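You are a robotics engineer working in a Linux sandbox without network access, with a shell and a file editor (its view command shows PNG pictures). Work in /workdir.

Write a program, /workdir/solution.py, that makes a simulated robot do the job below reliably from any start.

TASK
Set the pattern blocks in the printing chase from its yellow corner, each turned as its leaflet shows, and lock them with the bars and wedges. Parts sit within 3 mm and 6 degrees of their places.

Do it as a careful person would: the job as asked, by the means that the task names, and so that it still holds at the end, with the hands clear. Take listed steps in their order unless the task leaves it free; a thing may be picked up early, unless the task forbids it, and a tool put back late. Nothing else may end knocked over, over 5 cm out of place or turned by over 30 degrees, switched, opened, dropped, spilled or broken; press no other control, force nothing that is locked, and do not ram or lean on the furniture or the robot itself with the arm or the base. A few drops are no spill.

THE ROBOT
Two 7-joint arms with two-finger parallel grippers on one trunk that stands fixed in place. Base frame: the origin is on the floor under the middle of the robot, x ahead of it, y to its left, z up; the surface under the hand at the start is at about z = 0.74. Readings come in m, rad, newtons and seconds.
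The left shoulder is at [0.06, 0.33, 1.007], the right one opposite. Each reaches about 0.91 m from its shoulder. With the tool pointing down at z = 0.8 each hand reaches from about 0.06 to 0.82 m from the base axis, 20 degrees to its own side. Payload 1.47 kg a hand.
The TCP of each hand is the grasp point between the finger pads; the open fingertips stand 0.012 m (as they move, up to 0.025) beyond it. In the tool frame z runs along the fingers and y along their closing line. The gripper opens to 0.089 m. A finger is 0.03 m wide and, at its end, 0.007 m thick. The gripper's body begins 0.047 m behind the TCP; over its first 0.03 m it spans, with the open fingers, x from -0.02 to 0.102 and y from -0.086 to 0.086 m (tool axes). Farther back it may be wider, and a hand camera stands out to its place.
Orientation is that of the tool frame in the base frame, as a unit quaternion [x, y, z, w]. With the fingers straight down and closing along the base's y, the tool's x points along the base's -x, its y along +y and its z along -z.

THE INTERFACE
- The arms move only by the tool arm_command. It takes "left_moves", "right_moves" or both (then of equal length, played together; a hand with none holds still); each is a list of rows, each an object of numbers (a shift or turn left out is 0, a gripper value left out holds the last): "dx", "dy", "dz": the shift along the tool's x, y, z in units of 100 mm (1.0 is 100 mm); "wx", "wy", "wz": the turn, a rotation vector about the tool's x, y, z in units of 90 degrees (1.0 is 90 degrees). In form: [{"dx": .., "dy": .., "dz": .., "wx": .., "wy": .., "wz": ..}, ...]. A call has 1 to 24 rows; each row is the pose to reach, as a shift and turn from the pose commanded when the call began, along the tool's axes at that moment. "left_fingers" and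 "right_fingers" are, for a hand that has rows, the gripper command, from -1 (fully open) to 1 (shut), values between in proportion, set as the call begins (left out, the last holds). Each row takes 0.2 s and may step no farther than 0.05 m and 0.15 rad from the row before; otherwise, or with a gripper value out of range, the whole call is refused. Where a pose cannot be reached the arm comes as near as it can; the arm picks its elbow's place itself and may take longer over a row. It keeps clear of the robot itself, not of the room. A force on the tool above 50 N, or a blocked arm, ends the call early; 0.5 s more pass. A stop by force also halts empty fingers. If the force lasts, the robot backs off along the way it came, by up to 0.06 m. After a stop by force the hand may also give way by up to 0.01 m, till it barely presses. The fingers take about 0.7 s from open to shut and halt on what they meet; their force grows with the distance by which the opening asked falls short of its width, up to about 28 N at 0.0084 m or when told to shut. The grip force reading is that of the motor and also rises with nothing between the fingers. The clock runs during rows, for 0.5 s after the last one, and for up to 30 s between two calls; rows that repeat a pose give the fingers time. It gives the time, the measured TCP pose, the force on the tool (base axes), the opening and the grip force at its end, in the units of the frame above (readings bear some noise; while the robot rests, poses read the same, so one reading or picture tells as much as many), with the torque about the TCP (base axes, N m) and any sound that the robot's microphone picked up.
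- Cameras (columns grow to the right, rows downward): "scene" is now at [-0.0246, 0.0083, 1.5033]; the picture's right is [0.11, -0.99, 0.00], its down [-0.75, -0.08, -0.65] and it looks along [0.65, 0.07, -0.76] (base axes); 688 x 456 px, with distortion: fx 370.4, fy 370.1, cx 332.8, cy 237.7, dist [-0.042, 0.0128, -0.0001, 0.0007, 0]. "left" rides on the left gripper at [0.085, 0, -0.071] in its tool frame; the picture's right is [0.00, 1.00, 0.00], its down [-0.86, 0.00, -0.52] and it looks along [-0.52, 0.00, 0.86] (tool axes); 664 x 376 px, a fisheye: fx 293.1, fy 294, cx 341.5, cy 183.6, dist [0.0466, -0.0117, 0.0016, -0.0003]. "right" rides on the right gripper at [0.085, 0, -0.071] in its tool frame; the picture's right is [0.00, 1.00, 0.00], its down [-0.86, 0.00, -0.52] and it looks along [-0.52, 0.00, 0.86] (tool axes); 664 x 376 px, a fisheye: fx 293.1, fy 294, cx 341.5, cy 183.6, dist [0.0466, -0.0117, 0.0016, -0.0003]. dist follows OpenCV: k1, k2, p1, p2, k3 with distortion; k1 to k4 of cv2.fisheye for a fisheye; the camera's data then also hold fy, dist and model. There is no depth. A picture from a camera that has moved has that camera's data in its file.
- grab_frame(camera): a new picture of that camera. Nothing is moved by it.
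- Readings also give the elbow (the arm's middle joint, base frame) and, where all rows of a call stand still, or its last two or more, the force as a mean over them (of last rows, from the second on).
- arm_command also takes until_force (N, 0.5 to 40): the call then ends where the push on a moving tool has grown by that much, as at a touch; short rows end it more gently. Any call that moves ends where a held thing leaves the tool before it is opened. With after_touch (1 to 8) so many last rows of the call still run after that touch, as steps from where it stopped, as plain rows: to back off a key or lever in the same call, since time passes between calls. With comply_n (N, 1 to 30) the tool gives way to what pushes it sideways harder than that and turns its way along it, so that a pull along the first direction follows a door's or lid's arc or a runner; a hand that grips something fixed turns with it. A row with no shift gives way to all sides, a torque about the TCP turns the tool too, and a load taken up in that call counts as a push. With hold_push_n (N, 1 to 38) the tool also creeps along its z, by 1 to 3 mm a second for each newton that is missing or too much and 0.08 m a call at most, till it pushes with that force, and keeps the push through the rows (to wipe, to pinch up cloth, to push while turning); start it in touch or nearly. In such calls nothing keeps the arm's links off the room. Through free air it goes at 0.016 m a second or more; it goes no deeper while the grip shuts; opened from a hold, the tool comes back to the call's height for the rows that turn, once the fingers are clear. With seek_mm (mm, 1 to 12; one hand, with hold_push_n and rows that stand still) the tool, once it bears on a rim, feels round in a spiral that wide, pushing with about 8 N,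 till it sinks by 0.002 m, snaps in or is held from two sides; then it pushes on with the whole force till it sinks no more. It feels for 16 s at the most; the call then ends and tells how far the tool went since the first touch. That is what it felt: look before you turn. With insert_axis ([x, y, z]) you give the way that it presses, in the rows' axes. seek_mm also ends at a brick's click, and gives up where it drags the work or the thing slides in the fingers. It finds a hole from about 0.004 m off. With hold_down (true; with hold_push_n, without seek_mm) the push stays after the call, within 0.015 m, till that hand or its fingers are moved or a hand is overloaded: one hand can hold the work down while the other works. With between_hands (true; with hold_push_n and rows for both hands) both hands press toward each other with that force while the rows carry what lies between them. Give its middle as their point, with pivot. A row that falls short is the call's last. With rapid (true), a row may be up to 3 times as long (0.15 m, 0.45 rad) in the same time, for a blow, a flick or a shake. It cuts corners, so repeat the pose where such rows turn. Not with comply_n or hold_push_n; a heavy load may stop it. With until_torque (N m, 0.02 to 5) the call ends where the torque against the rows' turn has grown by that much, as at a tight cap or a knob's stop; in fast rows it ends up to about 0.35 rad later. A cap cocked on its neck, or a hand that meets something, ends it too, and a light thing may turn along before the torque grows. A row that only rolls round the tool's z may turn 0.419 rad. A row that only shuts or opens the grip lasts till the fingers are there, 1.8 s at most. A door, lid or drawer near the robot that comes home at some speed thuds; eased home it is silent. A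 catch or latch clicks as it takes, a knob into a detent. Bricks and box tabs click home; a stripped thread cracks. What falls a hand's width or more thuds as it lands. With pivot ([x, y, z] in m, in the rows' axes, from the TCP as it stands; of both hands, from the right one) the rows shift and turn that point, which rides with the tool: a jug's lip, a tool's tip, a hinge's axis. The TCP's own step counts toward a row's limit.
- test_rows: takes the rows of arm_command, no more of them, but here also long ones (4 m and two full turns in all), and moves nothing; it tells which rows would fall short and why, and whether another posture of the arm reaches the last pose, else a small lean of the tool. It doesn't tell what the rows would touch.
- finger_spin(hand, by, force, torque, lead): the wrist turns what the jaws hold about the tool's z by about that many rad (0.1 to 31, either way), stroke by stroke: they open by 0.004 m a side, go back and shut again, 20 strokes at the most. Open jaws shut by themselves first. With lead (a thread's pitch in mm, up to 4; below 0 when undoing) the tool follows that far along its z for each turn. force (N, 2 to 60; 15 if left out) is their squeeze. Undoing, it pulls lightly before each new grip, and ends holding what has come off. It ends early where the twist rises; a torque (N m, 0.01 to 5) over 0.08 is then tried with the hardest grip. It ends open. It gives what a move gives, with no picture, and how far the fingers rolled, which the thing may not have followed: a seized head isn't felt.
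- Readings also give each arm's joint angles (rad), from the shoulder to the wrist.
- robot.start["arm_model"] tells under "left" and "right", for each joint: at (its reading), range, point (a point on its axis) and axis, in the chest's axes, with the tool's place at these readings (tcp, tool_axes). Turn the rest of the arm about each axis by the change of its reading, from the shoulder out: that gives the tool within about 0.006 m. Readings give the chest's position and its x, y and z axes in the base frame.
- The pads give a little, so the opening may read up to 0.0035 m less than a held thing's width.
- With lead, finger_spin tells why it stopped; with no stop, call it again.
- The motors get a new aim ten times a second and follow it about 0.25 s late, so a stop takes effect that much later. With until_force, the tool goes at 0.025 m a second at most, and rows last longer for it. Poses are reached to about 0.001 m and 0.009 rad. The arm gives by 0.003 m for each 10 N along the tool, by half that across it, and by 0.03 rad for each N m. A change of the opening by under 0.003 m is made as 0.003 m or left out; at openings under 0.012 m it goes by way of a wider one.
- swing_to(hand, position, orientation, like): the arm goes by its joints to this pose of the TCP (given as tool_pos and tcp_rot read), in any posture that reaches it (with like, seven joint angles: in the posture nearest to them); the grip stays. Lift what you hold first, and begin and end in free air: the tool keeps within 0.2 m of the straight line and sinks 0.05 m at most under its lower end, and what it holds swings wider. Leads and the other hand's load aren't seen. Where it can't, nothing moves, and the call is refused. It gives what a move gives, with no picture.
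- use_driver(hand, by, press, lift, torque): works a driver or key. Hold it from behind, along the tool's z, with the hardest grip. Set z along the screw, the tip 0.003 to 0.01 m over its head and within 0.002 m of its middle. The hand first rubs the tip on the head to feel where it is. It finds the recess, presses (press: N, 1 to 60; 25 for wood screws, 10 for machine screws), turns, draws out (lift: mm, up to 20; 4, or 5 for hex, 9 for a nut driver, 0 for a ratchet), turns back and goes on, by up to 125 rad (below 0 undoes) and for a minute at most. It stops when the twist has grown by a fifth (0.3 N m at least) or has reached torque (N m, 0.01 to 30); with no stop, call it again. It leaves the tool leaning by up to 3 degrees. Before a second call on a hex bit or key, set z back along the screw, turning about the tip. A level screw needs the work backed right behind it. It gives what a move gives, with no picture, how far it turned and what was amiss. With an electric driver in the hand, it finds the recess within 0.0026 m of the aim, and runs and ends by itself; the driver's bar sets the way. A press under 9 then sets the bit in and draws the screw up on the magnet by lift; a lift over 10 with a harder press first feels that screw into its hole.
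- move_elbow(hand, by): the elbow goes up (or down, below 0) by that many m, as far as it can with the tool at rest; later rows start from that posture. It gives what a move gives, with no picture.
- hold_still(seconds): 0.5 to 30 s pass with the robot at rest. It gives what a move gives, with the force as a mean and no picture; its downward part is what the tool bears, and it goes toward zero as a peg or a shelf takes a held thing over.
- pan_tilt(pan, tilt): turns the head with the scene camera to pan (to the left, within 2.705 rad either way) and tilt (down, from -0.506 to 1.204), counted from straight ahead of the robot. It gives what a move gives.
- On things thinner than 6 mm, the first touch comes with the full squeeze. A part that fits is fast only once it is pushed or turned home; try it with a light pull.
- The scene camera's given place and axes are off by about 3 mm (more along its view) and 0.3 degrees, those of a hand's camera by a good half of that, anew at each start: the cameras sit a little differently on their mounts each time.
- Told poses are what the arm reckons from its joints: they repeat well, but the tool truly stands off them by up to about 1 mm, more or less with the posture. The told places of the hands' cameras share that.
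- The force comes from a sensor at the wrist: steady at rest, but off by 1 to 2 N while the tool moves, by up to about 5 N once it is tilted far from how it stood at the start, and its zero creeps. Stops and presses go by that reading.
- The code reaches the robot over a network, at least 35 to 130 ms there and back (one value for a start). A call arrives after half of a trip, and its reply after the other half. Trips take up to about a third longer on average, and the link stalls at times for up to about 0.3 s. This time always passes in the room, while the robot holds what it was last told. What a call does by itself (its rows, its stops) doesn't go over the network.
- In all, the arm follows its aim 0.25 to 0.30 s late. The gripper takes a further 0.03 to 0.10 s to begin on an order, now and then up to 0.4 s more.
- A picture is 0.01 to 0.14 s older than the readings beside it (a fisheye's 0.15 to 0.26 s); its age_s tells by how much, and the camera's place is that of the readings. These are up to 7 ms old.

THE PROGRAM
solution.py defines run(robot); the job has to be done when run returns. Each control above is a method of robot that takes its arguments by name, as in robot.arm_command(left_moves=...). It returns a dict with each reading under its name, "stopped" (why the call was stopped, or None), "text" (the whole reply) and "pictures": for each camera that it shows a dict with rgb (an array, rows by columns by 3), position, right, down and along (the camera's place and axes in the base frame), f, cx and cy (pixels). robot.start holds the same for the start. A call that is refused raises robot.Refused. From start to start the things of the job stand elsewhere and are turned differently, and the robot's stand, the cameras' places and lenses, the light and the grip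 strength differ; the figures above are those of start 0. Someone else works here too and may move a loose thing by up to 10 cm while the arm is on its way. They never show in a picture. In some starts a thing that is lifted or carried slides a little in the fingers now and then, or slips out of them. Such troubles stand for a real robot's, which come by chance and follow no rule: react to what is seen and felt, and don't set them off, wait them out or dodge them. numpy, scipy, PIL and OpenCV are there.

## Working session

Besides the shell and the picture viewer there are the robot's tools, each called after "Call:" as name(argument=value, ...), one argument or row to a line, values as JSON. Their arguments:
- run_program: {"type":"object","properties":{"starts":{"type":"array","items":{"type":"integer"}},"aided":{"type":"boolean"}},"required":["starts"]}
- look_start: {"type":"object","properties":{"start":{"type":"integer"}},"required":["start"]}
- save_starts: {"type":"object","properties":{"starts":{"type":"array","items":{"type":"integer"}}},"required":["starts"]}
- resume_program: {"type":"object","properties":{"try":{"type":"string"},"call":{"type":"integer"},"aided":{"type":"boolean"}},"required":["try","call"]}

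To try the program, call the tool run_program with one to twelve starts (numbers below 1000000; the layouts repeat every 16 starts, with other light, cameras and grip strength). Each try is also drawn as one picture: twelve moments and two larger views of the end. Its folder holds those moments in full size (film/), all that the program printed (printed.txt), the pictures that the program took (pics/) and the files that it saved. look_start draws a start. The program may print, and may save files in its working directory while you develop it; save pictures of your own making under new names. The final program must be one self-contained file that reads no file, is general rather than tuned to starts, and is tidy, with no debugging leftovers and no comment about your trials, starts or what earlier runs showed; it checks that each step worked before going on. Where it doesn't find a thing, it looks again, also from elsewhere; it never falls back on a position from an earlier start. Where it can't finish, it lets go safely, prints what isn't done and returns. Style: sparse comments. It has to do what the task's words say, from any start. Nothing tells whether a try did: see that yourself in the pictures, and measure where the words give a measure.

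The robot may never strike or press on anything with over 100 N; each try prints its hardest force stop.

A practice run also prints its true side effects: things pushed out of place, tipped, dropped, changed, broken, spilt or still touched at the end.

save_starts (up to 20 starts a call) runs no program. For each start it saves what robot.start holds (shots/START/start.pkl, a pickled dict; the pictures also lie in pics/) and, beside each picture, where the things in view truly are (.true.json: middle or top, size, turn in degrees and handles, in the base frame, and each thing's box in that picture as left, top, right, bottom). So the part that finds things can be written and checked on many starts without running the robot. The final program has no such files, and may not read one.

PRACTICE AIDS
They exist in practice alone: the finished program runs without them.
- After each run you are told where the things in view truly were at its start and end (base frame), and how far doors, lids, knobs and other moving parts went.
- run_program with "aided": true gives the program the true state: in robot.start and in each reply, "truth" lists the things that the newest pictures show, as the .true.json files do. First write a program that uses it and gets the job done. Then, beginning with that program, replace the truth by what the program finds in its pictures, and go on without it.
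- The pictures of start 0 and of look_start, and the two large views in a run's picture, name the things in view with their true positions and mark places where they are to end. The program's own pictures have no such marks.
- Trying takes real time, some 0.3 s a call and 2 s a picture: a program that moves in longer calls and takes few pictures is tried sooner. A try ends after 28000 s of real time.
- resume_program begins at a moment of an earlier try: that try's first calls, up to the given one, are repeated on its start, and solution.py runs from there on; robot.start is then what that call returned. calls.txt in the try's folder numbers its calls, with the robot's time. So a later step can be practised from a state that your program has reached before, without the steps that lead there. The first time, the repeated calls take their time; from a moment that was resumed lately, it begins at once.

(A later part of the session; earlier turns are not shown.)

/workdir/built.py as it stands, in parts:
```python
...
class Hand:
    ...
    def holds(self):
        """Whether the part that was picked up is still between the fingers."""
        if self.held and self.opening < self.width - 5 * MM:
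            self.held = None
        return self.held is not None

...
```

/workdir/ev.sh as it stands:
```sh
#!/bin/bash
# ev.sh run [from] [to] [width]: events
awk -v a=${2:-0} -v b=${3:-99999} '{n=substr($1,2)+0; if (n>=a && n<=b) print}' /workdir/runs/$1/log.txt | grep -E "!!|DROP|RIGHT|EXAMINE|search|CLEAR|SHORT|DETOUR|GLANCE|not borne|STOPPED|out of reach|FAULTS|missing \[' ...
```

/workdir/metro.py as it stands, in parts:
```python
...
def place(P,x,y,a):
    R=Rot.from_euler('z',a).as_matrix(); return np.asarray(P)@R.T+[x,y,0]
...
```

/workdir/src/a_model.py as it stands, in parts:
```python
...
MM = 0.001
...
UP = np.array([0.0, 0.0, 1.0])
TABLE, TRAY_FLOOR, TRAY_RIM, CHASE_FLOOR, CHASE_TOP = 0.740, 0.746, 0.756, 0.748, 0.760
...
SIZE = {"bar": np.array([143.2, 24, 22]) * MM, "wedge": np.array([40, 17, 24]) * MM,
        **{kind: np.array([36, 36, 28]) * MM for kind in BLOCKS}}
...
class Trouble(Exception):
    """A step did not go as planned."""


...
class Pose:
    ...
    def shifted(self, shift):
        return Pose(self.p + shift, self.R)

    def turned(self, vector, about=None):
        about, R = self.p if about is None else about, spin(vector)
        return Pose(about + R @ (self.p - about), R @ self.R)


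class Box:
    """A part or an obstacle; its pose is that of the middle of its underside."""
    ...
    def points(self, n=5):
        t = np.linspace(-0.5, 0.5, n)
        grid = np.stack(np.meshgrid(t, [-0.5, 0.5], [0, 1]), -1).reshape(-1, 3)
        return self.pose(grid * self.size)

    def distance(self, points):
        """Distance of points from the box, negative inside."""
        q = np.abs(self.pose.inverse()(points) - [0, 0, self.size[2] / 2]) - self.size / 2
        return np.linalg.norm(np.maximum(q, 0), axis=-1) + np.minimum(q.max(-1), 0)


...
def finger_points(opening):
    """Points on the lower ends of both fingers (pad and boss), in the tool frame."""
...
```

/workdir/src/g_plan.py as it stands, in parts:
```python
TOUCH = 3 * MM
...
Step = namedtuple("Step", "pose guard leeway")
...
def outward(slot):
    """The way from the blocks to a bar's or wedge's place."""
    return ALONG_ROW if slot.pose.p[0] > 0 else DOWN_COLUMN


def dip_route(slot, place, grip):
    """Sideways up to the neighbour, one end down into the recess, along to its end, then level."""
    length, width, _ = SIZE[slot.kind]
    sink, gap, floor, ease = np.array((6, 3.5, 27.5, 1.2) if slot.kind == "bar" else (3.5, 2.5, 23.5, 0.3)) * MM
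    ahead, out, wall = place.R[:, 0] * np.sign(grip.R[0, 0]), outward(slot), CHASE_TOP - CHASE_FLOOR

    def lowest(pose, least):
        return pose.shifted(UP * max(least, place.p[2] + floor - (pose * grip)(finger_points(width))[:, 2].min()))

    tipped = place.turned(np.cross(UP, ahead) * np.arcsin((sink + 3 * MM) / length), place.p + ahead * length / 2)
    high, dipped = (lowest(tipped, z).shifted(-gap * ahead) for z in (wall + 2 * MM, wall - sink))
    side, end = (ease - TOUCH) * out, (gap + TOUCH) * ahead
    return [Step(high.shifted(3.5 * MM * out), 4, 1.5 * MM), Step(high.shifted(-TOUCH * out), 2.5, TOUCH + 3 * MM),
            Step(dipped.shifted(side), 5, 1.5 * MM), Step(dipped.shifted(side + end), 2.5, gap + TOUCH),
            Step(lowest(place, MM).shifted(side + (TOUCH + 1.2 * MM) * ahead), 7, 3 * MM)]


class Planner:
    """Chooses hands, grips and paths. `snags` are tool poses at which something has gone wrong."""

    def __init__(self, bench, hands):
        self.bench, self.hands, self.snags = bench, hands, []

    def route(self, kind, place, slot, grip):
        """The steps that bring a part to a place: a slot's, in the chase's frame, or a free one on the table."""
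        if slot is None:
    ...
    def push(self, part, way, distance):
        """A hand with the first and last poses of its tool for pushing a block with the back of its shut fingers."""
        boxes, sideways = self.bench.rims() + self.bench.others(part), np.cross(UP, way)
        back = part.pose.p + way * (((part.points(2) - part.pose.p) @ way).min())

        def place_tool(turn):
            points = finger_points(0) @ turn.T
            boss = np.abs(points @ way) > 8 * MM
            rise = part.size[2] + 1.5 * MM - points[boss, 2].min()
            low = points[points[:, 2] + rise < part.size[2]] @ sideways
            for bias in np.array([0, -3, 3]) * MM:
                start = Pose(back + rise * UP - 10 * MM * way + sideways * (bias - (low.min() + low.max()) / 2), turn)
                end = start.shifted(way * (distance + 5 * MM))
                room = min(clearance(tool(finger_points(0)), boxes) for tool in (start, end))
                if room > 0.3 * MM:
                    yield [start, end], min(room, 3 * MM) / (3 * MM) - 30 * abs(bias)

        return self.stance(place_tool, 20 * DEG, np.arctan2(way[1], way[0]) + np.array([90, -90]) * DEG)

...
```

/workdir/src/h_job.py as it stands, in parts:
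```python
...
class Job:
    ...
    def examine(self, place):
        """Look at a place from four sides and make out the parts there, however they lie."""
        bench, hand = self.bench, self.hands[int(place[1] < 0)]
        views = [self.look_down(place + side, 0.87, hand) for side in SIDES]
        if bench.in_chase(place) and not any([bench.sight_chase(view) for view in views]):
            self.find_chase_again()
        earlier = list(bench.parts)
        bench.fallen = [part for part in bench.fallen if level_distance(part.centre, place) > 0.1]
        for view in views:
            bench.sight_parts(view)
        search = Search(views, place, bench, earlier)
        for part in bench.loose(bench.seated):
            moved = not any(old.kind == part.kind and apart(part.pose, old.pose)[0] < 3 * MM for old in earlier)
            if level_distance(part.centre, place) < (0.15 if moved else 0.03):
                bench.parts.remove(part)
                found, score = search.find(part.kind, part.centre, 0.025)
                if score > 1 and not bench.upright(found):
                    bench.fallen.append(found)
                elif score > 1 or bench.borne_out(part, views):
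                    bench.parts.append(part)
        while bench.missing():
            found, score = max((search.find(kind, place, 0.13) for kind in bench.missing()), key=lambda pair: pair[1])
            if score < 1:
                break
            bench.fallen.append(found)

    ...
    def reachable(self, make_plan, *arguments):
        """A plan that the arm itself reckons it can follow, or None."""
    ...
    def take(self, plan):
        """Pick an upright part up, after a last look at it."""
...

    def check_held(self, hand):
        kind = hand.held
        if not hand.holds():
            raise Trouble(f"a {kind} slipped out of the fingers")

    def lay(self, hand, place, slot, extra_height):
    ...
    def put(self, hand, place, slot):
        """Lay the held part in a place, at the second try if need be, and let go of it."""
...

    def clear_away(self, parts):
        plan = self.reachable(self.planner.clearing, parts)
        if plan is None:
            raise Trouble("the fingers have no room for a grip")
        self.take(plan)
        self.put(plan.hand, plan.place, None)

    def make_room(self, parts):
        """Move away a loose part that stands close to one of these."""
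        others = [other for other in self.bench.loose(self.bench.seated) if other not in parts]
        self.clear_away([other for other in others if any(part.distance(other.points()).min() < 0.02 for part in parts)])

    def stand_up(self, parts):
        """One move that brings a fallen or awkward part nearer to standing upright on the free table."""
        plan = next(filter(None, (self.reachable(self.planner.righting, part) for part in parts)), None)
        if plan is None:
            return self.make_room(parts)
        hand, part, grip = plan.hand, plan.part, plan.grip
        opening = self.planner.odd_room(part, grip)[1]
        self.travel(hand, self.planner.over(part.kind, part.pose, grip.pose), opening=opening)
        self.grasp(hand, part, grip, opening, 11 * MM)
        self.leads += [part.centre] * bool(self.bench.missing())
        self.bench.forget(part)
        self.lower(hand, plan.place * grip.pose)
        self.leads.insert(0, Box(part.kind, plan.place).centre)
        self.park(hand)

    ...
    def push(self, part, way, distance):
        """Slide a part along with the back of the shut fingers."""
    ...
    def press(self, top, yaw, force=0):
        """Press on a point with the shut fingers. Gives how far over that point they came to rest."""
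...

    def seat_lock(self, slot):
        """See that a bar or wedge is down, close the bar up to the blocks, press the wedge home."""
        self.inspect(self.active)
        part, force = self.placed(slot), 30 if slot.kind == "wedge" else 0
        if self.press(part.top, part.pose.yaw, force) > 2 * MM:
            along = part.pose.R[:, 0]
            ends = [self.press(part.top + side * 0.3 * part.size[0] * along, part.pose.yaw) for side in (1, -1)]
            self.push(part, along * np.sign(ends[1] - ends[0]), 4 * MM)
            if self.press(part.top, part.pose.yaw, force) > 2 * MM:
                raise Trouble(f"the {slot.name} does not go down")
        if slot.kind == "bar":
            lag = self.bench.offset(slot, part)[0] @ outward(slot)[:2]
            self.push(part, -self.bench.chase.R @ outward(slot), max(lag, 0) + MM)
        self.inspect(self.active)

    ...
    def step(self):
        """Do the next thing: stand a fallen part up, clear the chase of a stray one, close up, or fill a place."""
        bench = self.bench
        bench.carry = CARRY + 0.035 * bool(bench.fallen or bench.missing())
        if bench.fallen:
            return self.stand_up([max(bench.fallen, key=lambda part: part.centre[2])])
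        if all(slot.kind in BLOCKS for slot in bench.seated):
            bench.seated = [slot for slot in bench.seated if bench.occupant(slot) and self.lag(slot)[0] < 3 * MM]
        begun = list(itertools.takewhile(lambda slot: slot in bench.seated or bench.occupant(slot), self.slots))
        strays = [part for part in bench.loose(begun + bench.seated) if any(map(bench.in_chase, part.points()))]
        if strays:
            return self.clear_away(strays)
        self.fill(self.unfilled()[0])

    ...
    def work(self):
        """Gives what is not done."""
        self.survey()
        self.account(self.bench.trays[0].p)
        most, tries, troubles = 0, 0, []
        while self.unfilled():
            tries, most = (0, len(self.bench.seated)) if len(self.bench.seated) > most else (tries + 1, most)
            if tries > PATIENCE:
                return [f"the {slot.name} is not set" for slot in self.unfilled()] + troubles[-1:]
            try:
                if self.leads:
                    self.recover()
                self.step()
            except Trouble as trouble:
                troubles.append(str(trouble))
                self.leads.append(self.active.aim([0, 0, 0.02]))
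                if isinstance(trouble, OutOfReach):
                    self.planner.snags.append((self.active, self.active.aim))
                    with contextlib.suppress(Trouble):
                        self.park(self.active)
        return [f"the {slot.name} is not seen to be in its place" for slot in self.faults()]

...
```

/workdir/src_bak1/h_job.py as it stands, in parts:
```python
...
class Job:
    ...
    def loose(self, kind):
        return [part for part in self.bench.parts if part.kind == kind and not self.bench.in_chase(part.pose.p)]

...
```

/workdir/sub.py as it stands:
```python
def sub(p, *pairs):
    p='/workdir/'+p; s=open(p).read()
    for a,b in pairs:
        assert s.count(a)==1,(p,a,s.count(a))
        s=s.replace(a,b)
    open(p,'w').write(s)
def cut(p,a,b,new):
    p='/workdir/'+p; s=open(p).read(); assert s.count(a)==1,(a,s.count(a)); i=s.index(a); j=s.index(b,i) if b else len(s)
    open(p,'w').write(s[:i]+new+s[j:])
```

```bash
cd /workdir && python3 - <<'E'
from sub import *
sub('src/a_model.py',('''    """A step did not go as planned."""
''','''    """A step did not go as planned. `place` is where to look into it, if not under the hand."""

    def __init__(self, text, place=None):
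        super().__init__(text)
        self.place = place
'''))
cut('src/g_plan.py','def dip_route(','class Planner','''def dip_route(slot, place, grip):
    """Sideways up to the neighbour, one end down into the recess, along to its end; a wedge then goes down level."""
    length, width, _ = SIZE[slot.kind]
    sink, gap, floor, ease = np.array((6, 3.5, 27.5, 1.2) if slot.kind == "bar" else (3.5, 2.5, 23.5, 0.3)) * MM
    ahead, out, wall = place.R[:, 0] * np.sign(grip.R[0, 0]), outward(slot), CHASE_TOP - CHASE_FLOOR

    def lowest(pose, least):
        """The pose raised by at least so much, and so that the fingers stay over the neighbour."""
        return pose.shifted(UP * max(least, place.p[2] + floor - (pose * grip)(finger_points(width))[:, 2].min()))

    tipped = place.turned(np.cross(UP, ahead) * np.arcsin((sink + 3 * MM) / length), place.p + ahead * length / 2)
    high, dipped = (lowest(tipped, z) for z in (wall + 2 * MM, wall - sink))
    side, last = (ease - TOUCH) * out, dipped if slot.kind == "bar" else lowest(place, MM)
    return [Step(high.shifted(3.5 * MM * out - gap * ahead), 4, 1.5 * MM),
            Step(high.shifted(-TOUCH * out - gap * ahead), 2.5, TOUCH + 3 * MM),
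            Step(dipped.shifted(side - gap * ahead), 5, 1.5 * MM),
            Step(dipped.shifted(side + TOUCH * ahead), 2.5, gap + TOUCH),
            Step(last.shifted(side + (TOUCH + 1.2 * MM) * ahead), 7, 3 * MM)]


''')
sub('src/g_plan.py',('for bias in np.array([0, -3, 3]) * MM:\n                start','for bias in np.array([0, -3, 3, -8, 8]) * MM:\n                start'),
  ('for pushing a block with','for pushing a part with'))
sub('src/h_job.py',
('''        for part in bench.loose(bench.seated):
            moved =''','''        for part in bench.loose(bench.seated + [slot for slot in self.slots if slot.kind == "bar"]):
            moved ='''),
('''            along = part.pose.R[:, 0]
            ends = [self.press(part.top + side * 0.3 * part.size[0] * along, part.pose.yaw) for side in (1, -1)]
            self.push(part, along * np.sign(ends[1] - ends[0]), 4 * MM)
''','''            self.uncock(part)
'''),
('''    def seat_lock(self''','''    def uncock(self, part):
        """Feel which end of a bar or wedge rests on the rim, and push it off."""
        along = part.pose.R[:, 0]
        ends = [self.press(part.top + side * 0.3 * part.size[0] * along, part.pose.yaw) for side in (1, -1)]
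        way, height = along * np.sign(ends[1] - ends[0]), max(ends) + np.ptp(ends) / 3
        self.push(Box(part.kind, part.pose.shifted(height * UP - 4 * MM * way)), way, 9 * MM)

    def seat_lock(self'''),
('''            return self.clear_away(strays)
''','''            return self.clear_away(strays) or self.stand_up(strays)
'''),
('''self.leads.append(self.active.aim([0, 0, 0.02]))''','''self.leads.append(self.active.aim([0, 0, 0.02]) if trouble.place is None else trouble.place)'''),
('''    def check_held(self, hand):
        kind = hand.held
        if not hand.holds():
            raise Trouble(f"a {kind} slipped out of the fingers")
''','''    def check_held(self, hand):
        if not hand.holds():
            raise Trouble("a part slipped out of the fingers")
'''))
cut('src/h_job.py','    def clear_away(self','    def stand_up(','''    def clear_away(self, parts):
        """Set one of these upright parts on the free table; False where none can be gripped."""
        plan = self.reachable(self.planner.clearing, parts)
        if plan is not None:
            self.take(plan)
            self.put(plan.hand, plan.place, None)
        return plan is not None

    def make_room(self, parts):
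        """Move away a loose part that stands close to one of these."""
        others = [other for other in self.bench.loose(self.bench.seated) if other not in parts]
        near = [other for other in others if any(part.distance(other.points()).min() < 0.02 for part in parts)]
        if not self.clear_away(near):
            raise Trouble("the fingers have no room for a grip", parts[0].centre if parts else None)

''')
E
grep -n "press height" runs/0{08,09,10,11,13,14,15}*/log.txt | awk '$NF>2' | cut -c1-80; for r in 015_start16 015_start19 015_start23 015_start24 015_start27; do echo $r; ./ev.sh $r 0 9999 150 | grep -v "EXAMINE\|was stopped\|STOPPED"; done
```

```text
runs/008_start5/log.txt:351:[432 781]   press height 10.2
runs/008_start5/log.txt:363:[444 808]   press height 8.4
runs/008_start5/log.txt:375:[456 835]   press height 9.0
runs/008_start5/log.txt:387:[468 861]   press height 8.6
runs/008_start5/log.txt:399:[480 888]   press height 8.8
runs/008_start5/log.txt:411:[492 915]   press height 8.9
runs/011_start12/log.txt:506:[654 1218]   press height 9.0
runs/011_start12/log.txt:508:[657 1222]   press height 6.9
runs/011_start12/log.txt:510:[660 1227]   press height 10.9
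runs/011_start12/log.txt:530:[679 1268]   press height 7.6
runs/011_start12/log.txt:532:[682 1273]   press height 5.4
runs/011_start12/log.txt:534:[685 1278]   press height 9.5
runs/011_start12/log.txt:540:[695 1301]   press height 7.0
runs/015_start25/log.txt:295:[382 655]   press height 6.5
runs/015_start25/log.txt:297:[385 659]   press height 9.0
runs/015_start25/log.txt:299:[388 665]   press height 2.8
runs/015_start25/log.txt:317:[405 694]   press height 6.1
runs/015_start25/log.txt:319:[408 698]   press height 8.9
runs/015_start25/log.txt:321:[411 703]   press height 2.7
runs/015_start25/log.txt:339:[428 733]   press height 6.8
runs/015_start25/log.txt:341:[431 737]   press height 9.6
runs/015_start25/log.txt:343:[434 742]   press height 2.9
runs/015_start25/log.txt:361:[451 771]   press height 6.6
runs/015_start25/log.txt:363:[454 775]   press height 9.4
runs/015_start25/log.txt:365:[457 781]   press height 2.9
runs/015_start25/log.txt:383:[474 809]   press height 6.4
runs/015_start25/log.txt:385:[477 813]   press height 9.0
runs/015_start25/log.txt:387:[480 819]   press height 2.7
015_start16
435 !! put a wedge slipped out of the fingers
445 search 1.85 wedge (682.3,354.1,758.0) up (0.00,0.00,1.00)
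505 FAULTS []
015_start19
34 !! lay a leaf slipped out of the fingers
34 !! put a None slipped out of the fingers
44 search 1.44 leaf (778.6,92.8,761.0) up (-0.02,-0.01,1.00) true-est (-0.6,-0.8,1.0)
207 !! take a point does not lie as it did
217 search 1.24 point (629.2,200.3,760.0) up (0.00,0.00,1.00) true-est (-0.2,-0.3,0.0)
530 FAULTS []
015_start23
73 !! grasp the fingers met something beside a point
83 search 1.37 point (601.5,-323.9,760.0) up (0.00,0.00,1.00) true-est (0.5,-0.1,0.0)
209 !! put a point slipped out of the fingers
221 search 1.55 point (632.8,14.1,761.8) up (0.00,0.00,1.00) true-est (-0.8,-0.1,0.2)
221 CLEAR ['point (632.7,13.8,761.8) up (0.00,0.00,1.00) true-est (-0.7,0.2,0.2)'] point (632.7,13.8,761.8) up (0.00,0.00,1.00) true-est (-0.7,0.2,0.2
281 !! put a ring slipped out of the fingers
291 search 1.20 ring (645.9,-374.1,760.0) up (0.00,0.00,1.00) true-est (0.1,0.1,0.0)
553 FAULTS []
015_start24
267 !! put a point slipped out of the fingers
277 search 1.25 point (718.3,303.1,760.0) up (0.00,0.00,1.00) true-est (-0.3,-1.1,0.0)
329 !! put a point slipped out of the fingers
339 search 1.53 point (645.0,-65.5,753.9) up (-0.05,-0.00,1.00) true-est (-0.0,-0.5,0.1)
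417 !! put a bar slipped out of the fingers
427 search 1.47 bar (630.2,-310.2,757.0) up (0.00,0.00,1.00)
551 FAULTS []
015_start27
299 !! take a point does not lie as it did
309 search 1.33 point (578.9,-292.8,760.0) up (0.00,0.00,1.00) true-est (0.1,-0.2,0.0)
466 GLANCE (790.7,471.7,752.0) []
470 RIGHT wedge left 10.6 w40 m1.9 up 1.00->1.00 h24 t15 r0 -> h-45 t15 r0 (450.0,0.0,740.0)
492 search 1.50 wedge (450.6,-0.8,752.0) up (0.00,0.00,1.00)
526 FAULTS []
```

```bash
cd /workdir && cat mk.sh && wc -l src/* && cat src/h_job*
```

```text
#!/bin/bash
cd /workdir
cat src/[a-z]_*.py > solution.py
[ "$1" = final ] || cat devlog.py >> solution.py
python3 -c "import solution" && wc -l solution.py
  273 src/a_model.py
   85 src/b_view.py
  159 src/c_fit.py
  109 src/d_find.py
  174 src/e_bench.py
  150 src/e_fallen.py
  165 src/f_hand.py
  357 src/g_plan.py
  457 src/h_job.py
 1929 total


SIDES = np.array([(-0.06, 0, 0), (0, 0.06, 0), (0.06, 0, 0), (0, -0.06, 0)])
PATIENCE = 14


def raised(tool, points, height):
    """The tool's pose shifted so that the lowest of its points stands at a height."""
    return tool.shifted(UP * (height - tool(points)[:, 2].min()))


class Job:
    """The work itself. `leads` are places at which things may lie otherwise than is thought."""

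    def __init__(self, robot):
        self.robot, self.slots = robot, forme()
        self.hands = [Hand(robot, side) for side in ("left", "right")]
        self.bench = self.planner = None
        self.active, self.leads = self.hands[0], []

    # Getting about

    def rise(self, hand):
        """Go straight up till the fingers and their load are over everything."""
        clear = raised(hand.aim, hand.extent(), self.bench.carry)
        if clear.p[2] > hand.aim.p[2] + 0.008:
            hand.move(clear)

    def park(self, hand):
        """Go to the waiting place, and back into the usual posture if the arm has strayed from it."""
        if apart(hand.aim, hand.home)[0] > 0.01:
            self.rise(hand)
            with contextlib.suppress(OutOfReach):
                hand.move(*self.planner.path(hand, hand.aim, hand.home), opening=None if hand.held else OPEN)
            if hand.aim.p[2] < 0.9:
                hand.move(hand.aim.shifted(0.06 * (UP + unit(hand.shoulder - hand.aim.p))))
            if apart(hand.aim, hand.home)[0] > 0.01 or np.abs(hand.joints - hand.posture).max() > 0.25:
                hand.unfold()

    def engage(self, hand):
        """Take the other hand out of this one's way."""
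        self.park(self.hands[hand is self.hands[0]])
        self.active = hand

    def travel(self, hand, *goals, opening=None, rest=0):
        self.engage(hand)
        self.rise(hand)
        hand.move(*self.planner.path(hand, hand.aim, goals[0]), *goals[1:], opening=opening, rest=rest)

    # Looking

    def look_down(self, point, height, hand=None):
        hand = hand or self.hands[int(point[1] < 0)]
        with contextlib.suppress(OutOfReach):
            self.travel(hand, self.planner.vantage(hand, point, height), opening=OPEN, rest=2)
        return hand.look()

    def read_scene(self):
        """The table as the head's camera shows it, from the first direction in which all is found."""
        for pan, tilt in ((0, 0.85), (0.2, 0.7), (-0.2, 1.0), (0, 0.6)):
            self.robot.pan_tilt(pan=pan, tilt=tilt)
            self.robot.hold_still(seconds=0.5)
            picture = self.robot.grab_frame(camera="scene")["pictures"]["scene"]
            try:
                return Bench(View(picture, colour_cast(picture)))
            except Trouble as trouble:
                last = trouble
        raise last

    def measure_chase(self):
        """Better a rough place of the chase with a hand's camera."""
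        for hand in sorted(self.hands, key=lambda hand: -hand.sign * self.bench.chase.p[1]):
            if self.bench.sight_chase(self.look_down(self.bench.chase.p + [-0.03, 0.02, 0], 0.93, hand), spread=0.02):
                return
        raise Trouble("the chase cannot be made out")

    def find_chase_again(self):
        for hand in self.hands:
            self.park(hand)
        self.bench.move_chase(self.read_scene().chase)
        self.measure_chase()

    def survey(self):
        for hand in self.hands:
            hand.unfold()
        bench = self.bench = self.read_scene()
        self.planner = Planner(bench, self.hands)
        rough = bench.chase
        self.measure_chase()
        bench.shift_surroundings((bench.chase.p - rough.p) * [1, 1, 0])
        for tray in sorted(bench.trays, key=lambda tray: -tray.p[1] * rough.p[1]):
            for ahead, out in ((-0.07, 0.03), (0.05, 0), (0.04, 0.1)):
                view = self.look_down(tray.p + [ahead, out * np.sign(tray.p[1]), 0], 0.93)
                bench.sight_trays(view)
                bench.sight_parts(view)

    def glance(self, place):
        self.bench.sight_parts(self.look_down(place, 0.93))

    def examine(self, place):
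        """Look at a place from four sides and make out the parts there, however they lie."""
        bench, hand = self.bench, self.hands[int(place[1] < 0)]
        views = [self.look_down(place + side, 0.87, hand) for side in SIDES]
        if bench.in_chase(place) and not any([bench.sight_chase(view) for view in views]):
            self.find_chase_again()
        earlier = list(bench.parts)
        bench.fallen = [part for part in bench.fallen if level_distance(part.centre, place) > 0.1]
        for view in views:
            bench.sight_parts(view)
        search = Search(views, place, bench, earlier)
        for part in bench.loose(bench.seated + [slot for slot in self.slots if slot.kind == "bar"]):
            moved = not any(old.kind == part.kind and apart(part.pose, old.pose)[0] < 3 * MM for old in earlier)
            if level_distance(part.centre, place) < (0.15 if moved else 0.03):
                bench.parts.remove(part)
                found, score = search.find(part.kind, part.centre, 0.025)
                if score > 1 and not bench.upright(found):
                    bench.fallen.append(found)
                elif score > 1 or bench.borne_out(part, views):
                    bench.parts.append(part)
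        while bench.missing():
            found, score = max((search.find(kind, place, 0.13) for kind in bench.missing()), key=lambda pair: pair[1])
            if score < 1:
                break
            bench.fallen.append(found)

    def account(self, place):
        """Look about, nearest places first, till no part is missing."""
        spots = [np.array([x, y, TABLE]) for x in (0.41, 0.58, 0.75) for y in np.arange(-0.51, 0.52, 0.17)]
        spots = sorted([spot for spot in spots if self.bench.on_table(spot, -0.05)], key=lambda spot: level_distance(spot, place))
        for look, where in [(self.glance, place), *itertools.product((self.glance, self.examine), spots)]:
            if self.bench.missing() and not self.bench.fallen:
                look(where)

    def inspect(self, hand):
        """Look at the chase from where a hand has worked."""
        self.travel(hand, raised(hand.aim, finger_points(0), CARRY + 0.03), opening=OPEN, rest=3)
        view = hand.look()
        self.bench.sight_chase(view)
        return self.bench.sight_parts(view)

    # Moving parts

    def reachable(self, make_plan, *arguments):
        """A plan that the arm itself reckons it can follow, or None."""
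        for _ in range(8):
            plan = make_plan(*arguments)
            if plan is None:
                break
            self.engage(plan.hand)
            short = plan.hand.falls_short(self.planner.stops(plan))
            if short is None:
                break
            self.planner.snags.append((plan.hand, short))
        return plan

    def grasp(self, hand, part, grip, opening, tolerance):
        """Go down to a part from over it and shut the fingers on it."""
        tool = part.pose * grip.pose
        way = approach(tool.R[:, 1])
        lift = (part.points(2) @ way).max() + 10 * MM - (tool(finger_points(opening)) @ way).min()
        hand.move(tool.shifted(lift * way), opening=opening, rest=1)
        if hand.feel(tool, 4, fine=0) > 1.5 * MM + tolerance / 5:
            self.planner.snags.append((hand, tool))
            raise Trouble(f"the fingers met something beside a {part.kind}")
        hand.set_fingers(0)
        if not -tolerance < hand.opening - grip.width < tolerance + 1.5 * MM:
            self.planner.snags.append((hand, tool))
            hand.set_fingers(max(opening, hand.opening + 5 * MM))
            raise Trouble(f"the fingers missed a {part.kind}")
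        hand.held, hand.grip, hand.width = part.kind, grip.pose, hand.opening

    def take(self, plan):
        """Pick an upright part up, after a last look at it."""
        hand, grip, bench = plan.hand, plan.grip, self.bench
        self.travel(hand, self.planner.over(plan.part.kind, plan.part.pose, grip.pose), opening=OPEN, rest=2)
        part = same_part(plan.part, bench.sight_parts(hand.look()))
        room, opening = self.planner.pick_room(part, grip) if part else (0, 0)
        if room < 0.3 * MM:
            if plan.part in bench.parts:
                self.planner.snags.append((hand, hand.aim))
            raise Trouble(f"a {plan.part.kind} does not lie as it did")
        self.grasp(hand, part, grip, opening, 1.2 * MM)
        bench.parts.remove(part)

    def check_held(self, hand):
        if not hand.holds():
            raise Trouble("a part slipped out of the fingers")

    def lay(self, hand, place, slot, extra_height):
        """Carry the held part over its place, see how it sits in the fingers, and feel it home."""
        kind, bench, planner = hand.held, self.bench, self.planner
        first = planner.route(kind, place, slot, hand.grip)[0].pose
        self.travel(hand, planner.over(kind, first, hand.grip).shifted(extra_height * UP), rest=2)
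        self.check_held(hand)
        view = hand.look()
        grip = find_grip(view, kind, hand.grip)
        if grip is None and slot is not None:
            raise Trouble(f"the {kind} in the fingers cannot be made out")
        grip = hand.grip = grip or hand.grip
        if slot is not None and not bench.sight_chase(view, [Box(kind, view.tool * grip.inverse())]):
            raise Trouble("the chase cannot be made out")
        steps = planner.route(kind, place, slot, grip)
        if slot is not None and planner.place_room(kind, steps, slot, grip)[0] < -1.5 * MM:
            raise Trouble(f"the {kind} has slid too far in the fingers")
        hand.move(raised(steps[0].pose * grip, hand.extent(), SKIM))
        offset = np.zeros(3)
        for step in steps:
            goal = (step.pose * grip).shifted(offset)
            short = hand.feel(goal, step.guard)
            self.check_held(hand)
            if short > step.leeway:
                raise Trouble(f"the {kind} met something on its way")
            offset += hand.aim.p - goal.p

    def put(self, hand, place, slot):
        """Lay the held part in a place, at the second try if need be, and let go of it."""
        try:
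            self.lay(hand, place, slot, 0)
        except Trouble:
            self.check_held(hand)
            self.lay(hand, place, slot, 0.03)
        pose = hand.aim * hand.grip.inverse()
        self.bench.parts.append(Box(hand.held, Pose.flat(*pose.p[:2], self.bench.floor_under(pose.p), pose.yaw)))
        self.let_go(hand, 5 * MM)

    def let_go(self, hand, spare):
        hand.set_fingers(hand.width + spare)
        hand.held = None
        if abs(hand.aim.R[2, 1]) > 0.2:
            hand.feel(hand.aim.shifted(0.035 * approach(hand.aim.R[:, 1])), 8, fine=0)
        self.rise(hand)

    def lower(self, hand, tool):
        """Let the held part down by feel and leave it there."""
        self.travel(hand, raised(tool, hand.extent(), self.bench.carry))
        self.check_held(hand)
        hand.move(raised(tool, hand.extent(), TABLE + 0.025))
        hand.feel(tool.shifted(-6 * MM * UP), 3, fine=10 * MM)
        self.let_go(hand, 8 * MM)

    def clear_away(self, parts):
        """Set one of these upright parts on the free table; False where none can be gripped."""
        plan = self.reachable(self.planner.clearing, parts)
        if plan is not None:
            self.take(plan)
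            self.put(plan.hand, plan.place, None)
        return plan is not None

    def make_room(self, parts):
        """Move away a loose part that stands close to one of these."""
        others = [other for other in self.bench.loose(self.bench.seated) if other not in parts]
        near = [other for other in others if any(part.distance(other.points()).min() < 0.02 for part in parts)]
        if not self.clear_away(near):
            raise Trouble("the fingers have no room for a grip", parts[0].centre if parts else None)

    def stand_up(self, parts):
        """One move that brings a fallen or awkward part nearer to standing upright on the free table."""
        plan = next(filter(None, (self.reachable(self.planner.righting, part) for part in parts)), None)
        if plan is None:
            return self.make_room(parts)
        hand, part, grip = plan.hand, plan.part, plan.grip
        opening = self.planner.odd_room(part, grip)[1]
        self.travel(hand, self.planner.over(part.kind, part.pose, grip.pose), opening=opening)
        self.grasp(hand, part, grip, opening, 11 * MM)
        self.leads += [part.centre] * bool(self.bench.missing())
        self.bench.forget(part)
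        self.lower(hand, plan.place * grip.pose)
        self.leads.insert(0, Box(part.kind, plan.place).centre)
        self.park(hand)

    # Setting the forme

    def push(self, part, way, distance):
        """Slide a part along with the back of the shut fingers."""
        hand, (start, end) = self.planner.push(part, way, distance)
        points = finger_points(0)
        self.travel(hand, raised(start, points, self.bench.carry), raised(start, points, SKIM), opening=0, rest=1)
        if hand.feel(start, 4, fine=0) > 3 * MM:
            raise Trouble(f"the fingers met something behind a {part.kind}")
        short = hand.feel(end, 3)
        part.pose = part.pose.shifted(way * np.clip(distance + 2 * MM - short, 0, distance))
        hand.move(hand.aim.shifted(-4.5 * MM * way))
        self.rise(hand)
        return hand

    def press(self, top, yaw, force=0):
        """Press on a point with the shut fingers. Gives how far over that point they came to rest."""
        hand, tool = self.planner.press(top, yaw)
        points = finger_points(0)
        self.travel(hand, raised(tool, points, self.bench.carry), raised(tool, points, SKIM + 4 * MM), opening=0, rest=1)
        hand.feel(tool.shifted(-4 * MM * UP), 4, fine=10 * MM)
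        if force and hand.pose.p[2] - tool.p[2] < 9 * MM:
            hand.bear_down(force)
        height = hand.pose.p[2] - tool.p[2]
        self.rise(hand)
        return height

    def placed(self, slot):
        part = self.bench.occupant(slot)
        if part is None:
            raise Trouble(f"the {slot.name} is not in its place")
        return part

    def lag(self, slot):
        """The longer distance that a block has yet to go toward the yellow corner, with the chase's axis along which it lags."""
        shift = np.r_[self.bench.offset(slot, self.placed(slot))[0], 0]
        return max(((shift @ axis, axis) for axis in (ALONG_ROW, DOWN_COLUMN)), key=lambda lag: lag[0])

    def push_line(self, slot, distance, axis):
        """Push a block home, by way of the last one in its line."""
        line = [other for other in self.bench.seated + [slot] if np.linalg.norm(np.cross(other.pose.p - slot.pose.p, axis)) < MM]
        self.push(self.placed(max(line, key=lambda other: other.pose.p @ axis)), -self.bench.chase.R @ axis, distance)

    def seat_block(self, slot):
        for attempt in range(4):
            distance, axis = self.lag(slot)
            if distance > (1.6 + 0.3 * attempt) * MM:
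                self.push_line(slot, distance, axis)
            elif attempt:
                return
            self.inspect(self.active)
        raise Trouble(f"the {slot.name} does not close up")

    def uncock(self, part):
        """Feel which end of a bar or wedge rests on the rim, and push it off."""
        along = part.pose.R[:, 0]
        ends = [self.press(part.top + side * 0.3 * part.size[0] * along, part.pose.yaw) for side in (1, -1)]
        way, height = along * np.sign(ends[1] - ends[0]), max(ends) + np.ptp(ends) / 3
        self.push(Box(part.kind, part.pose.shifted(height * UP - 4 * MM * way)), way, 9 * MM)

    def seat_lock(self, slot):
        """See that a bar or wedge is down, close the bar up to the blocks, press the wedge home."""
        self.inspect(self.active)
        part, force = self.placed(slot), 30 if slot.kind == "wedge" else 0
        if self.press(part.top, part.pose.yaw, force) > 2 * MM:
            self.uncock(part)
            if self.press(part.top, part.pose.yaw, force) > 2 * MM:
                raise Trouble(f"the {slot.name} does not go down")
        if slot.kind == "bar":
            lag = self.bench.offset(slot, part)[0] @ outward(slot)[:2]
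            self.push(part, -self.bench.chase.R @ outward(slot), max(lag, 0) + MM)
        self.inspect(self.active)

    def fill(self, slot):
        """Bring a part to a place and seat it, or take a step toward that."""
        bench = self.bench
        if bench.occupant(slot) is None:
            parts = [part for part in bench.loose(bench.seated) if part.kind == slot.kind]
            if not parts:
                raise Trouble(f"no {slot.kind} is to be found")
            plan = self.reachable(self.planner.plan, slot, parts)
            if plan is None:
                self.glance(parts[0].centre)
                return self.stand_up([part for part in bench.loose(bench.seated) if part.kind == slot.kind])
            self.take(plan)
            self.put(plan.hand, plan.place, plan.slot)
            if plan.slot is None:
                return
        elif not bench.in_chase(self.active.aim.p):
            self.look_down(bench.occupant(slot).centre, 0.87)
        (self.seat_block if slot.kind in BLOCKS else self.seat_lock)(slot)
        bench.seated.append(slot)

    def step(self):
        """Do the next thing: stand a fallen part up, clear the chase of a stray one, close up, or fill a place."""
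        bench = self.bench
        bench.carry = CARRY + 0.035 * bool(bench.fallen or bench.missing())
        if bench.fallen:
            return self.stand_up([max(bench.fallen, key=lambda part: part.centre[2])])
        if all(slot.kind in BLOCKS for slot in bench.seated):
            bench.seated = [slot for slot in bench.seated if bench.occupant(slot) and self.lag(slot)[0] < 3 * MM]
        begun = list(itertools.takewhile(lambda slot: slot in bench.seated or bench.occupant(slot), self.slots))
        strays = [part for part in bench.loose(begun + bench.seated) if any(map(bench.in_chase, part.points()))]
        if strays:
            return self.clear_away(strays) or self.stand_up(strays)
        self.fill(self.unfilled()[0])

    def unfilled(self):
        return [slot for slot in self.slots if slot not in self.bench.seated]

    def empty(self, hand):
        """Lay what a hand still holds on the free table."""
        turn = nearest_face(hand.aim * hand.grip.inverse())
        places = [spot * resting(hand.held, turn) for spot in self.planner.spots(hand.held)]
        place = max(places, key=lambda place: (self.planner.ease(hand, [place * hand.grip]) or -9) - 0.3 * abs(hand.twist(place * hand.grip)))
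        self.leads.append(place.p)
        if turn is FACES_UP[0]:
            self.put(hand, place, None)
        else:
            self.lower(hand, place * hand.grip)

    def recover(self):
        """Empty the hand, and find out how things lie now."""
        hand, self.bench.carry = self.active, CARRY + 0.035
        hand.play([hand.aim] * 2)
        if hand.holds():
            self.empty(hand)
        first = self.leads[0]
        while self.leads:
            place = self.leads[0]
            self.examine(place)
            self.leads = [lead for lead in self.leads if level_distance(lead, place) > 0.04]
        self.account(first)

    def faults(self):
        """Look the finished forme over. Gives the places whose parts are not seen within the limits."""
        bench, good = self.bench, set()
        for side in [np.zeros(3), *SIDES]:
            if len(good) < len(self.slots):
                view = self.look_down(bench.chase.p + side, 0.89, self.active)
                bench.sight_chase(view)
                sure = bench.sight_parts(view)
                for slot in self.slots:
                    if bench.occupant(slot) in sure:
                        shift, turn = bench.offset(slot, bench.occupant(slot))
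                        good |= {slot} if np.linalg.norm(shift) < 3 * MM and abs(turn) < 6 * DEG else set()
        return [slot for slot in self.slots if slot not in good]

    def work(self):
        """Gives what is not done."""
        self.survey()
        self.account(self.bench.trays[0].p)
        most, tries, troubles = 0, 0, []
        while self.unfilled():
            tries, most = (0, len(self.bench.seated)) if len(self.bench.seated) > most else (tries + 1, most)
            if tries > PATIENCE:
                return [f"the {slot.name} is not set" for slot in self.unfilled()] + troubles[-1:]
            try:
                if self.leads:
                    self.recover()
                self.step()
            except Trouble as trouble:
                troubles.append(str(trouble))
                self.leads.append(self.active.aim([0, 0, 0.02]) if trouble.place is None else trouble.place)
                if isinstance(trouble, OutOfReach):
                    self.planner.snags.append((self.active, self.active.aim))
                    with contextlib.suppress(Trouble):
                        self.park(self.active)
        return [f"the {slot.name} is not seen to be in its place" for slot in self.faults()]

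    def finish(self):
        """Leave nothing in the fingers and take the hands away."""
        for hand in sorted(self.hands, key=lambda hand: hand is not self.active) if self.planner else ():
            if hand.holds():
                self.empty(hand)
            self.park(hand)


def run(robot):
    job = Job(robot)
    for stage in (job.work, job.finish):
        try:
            undone = stage()
        except Trouble as trouble:
            undone = [str(trouble)]
        for line in undone or ():
            print("Not done:", line)
```

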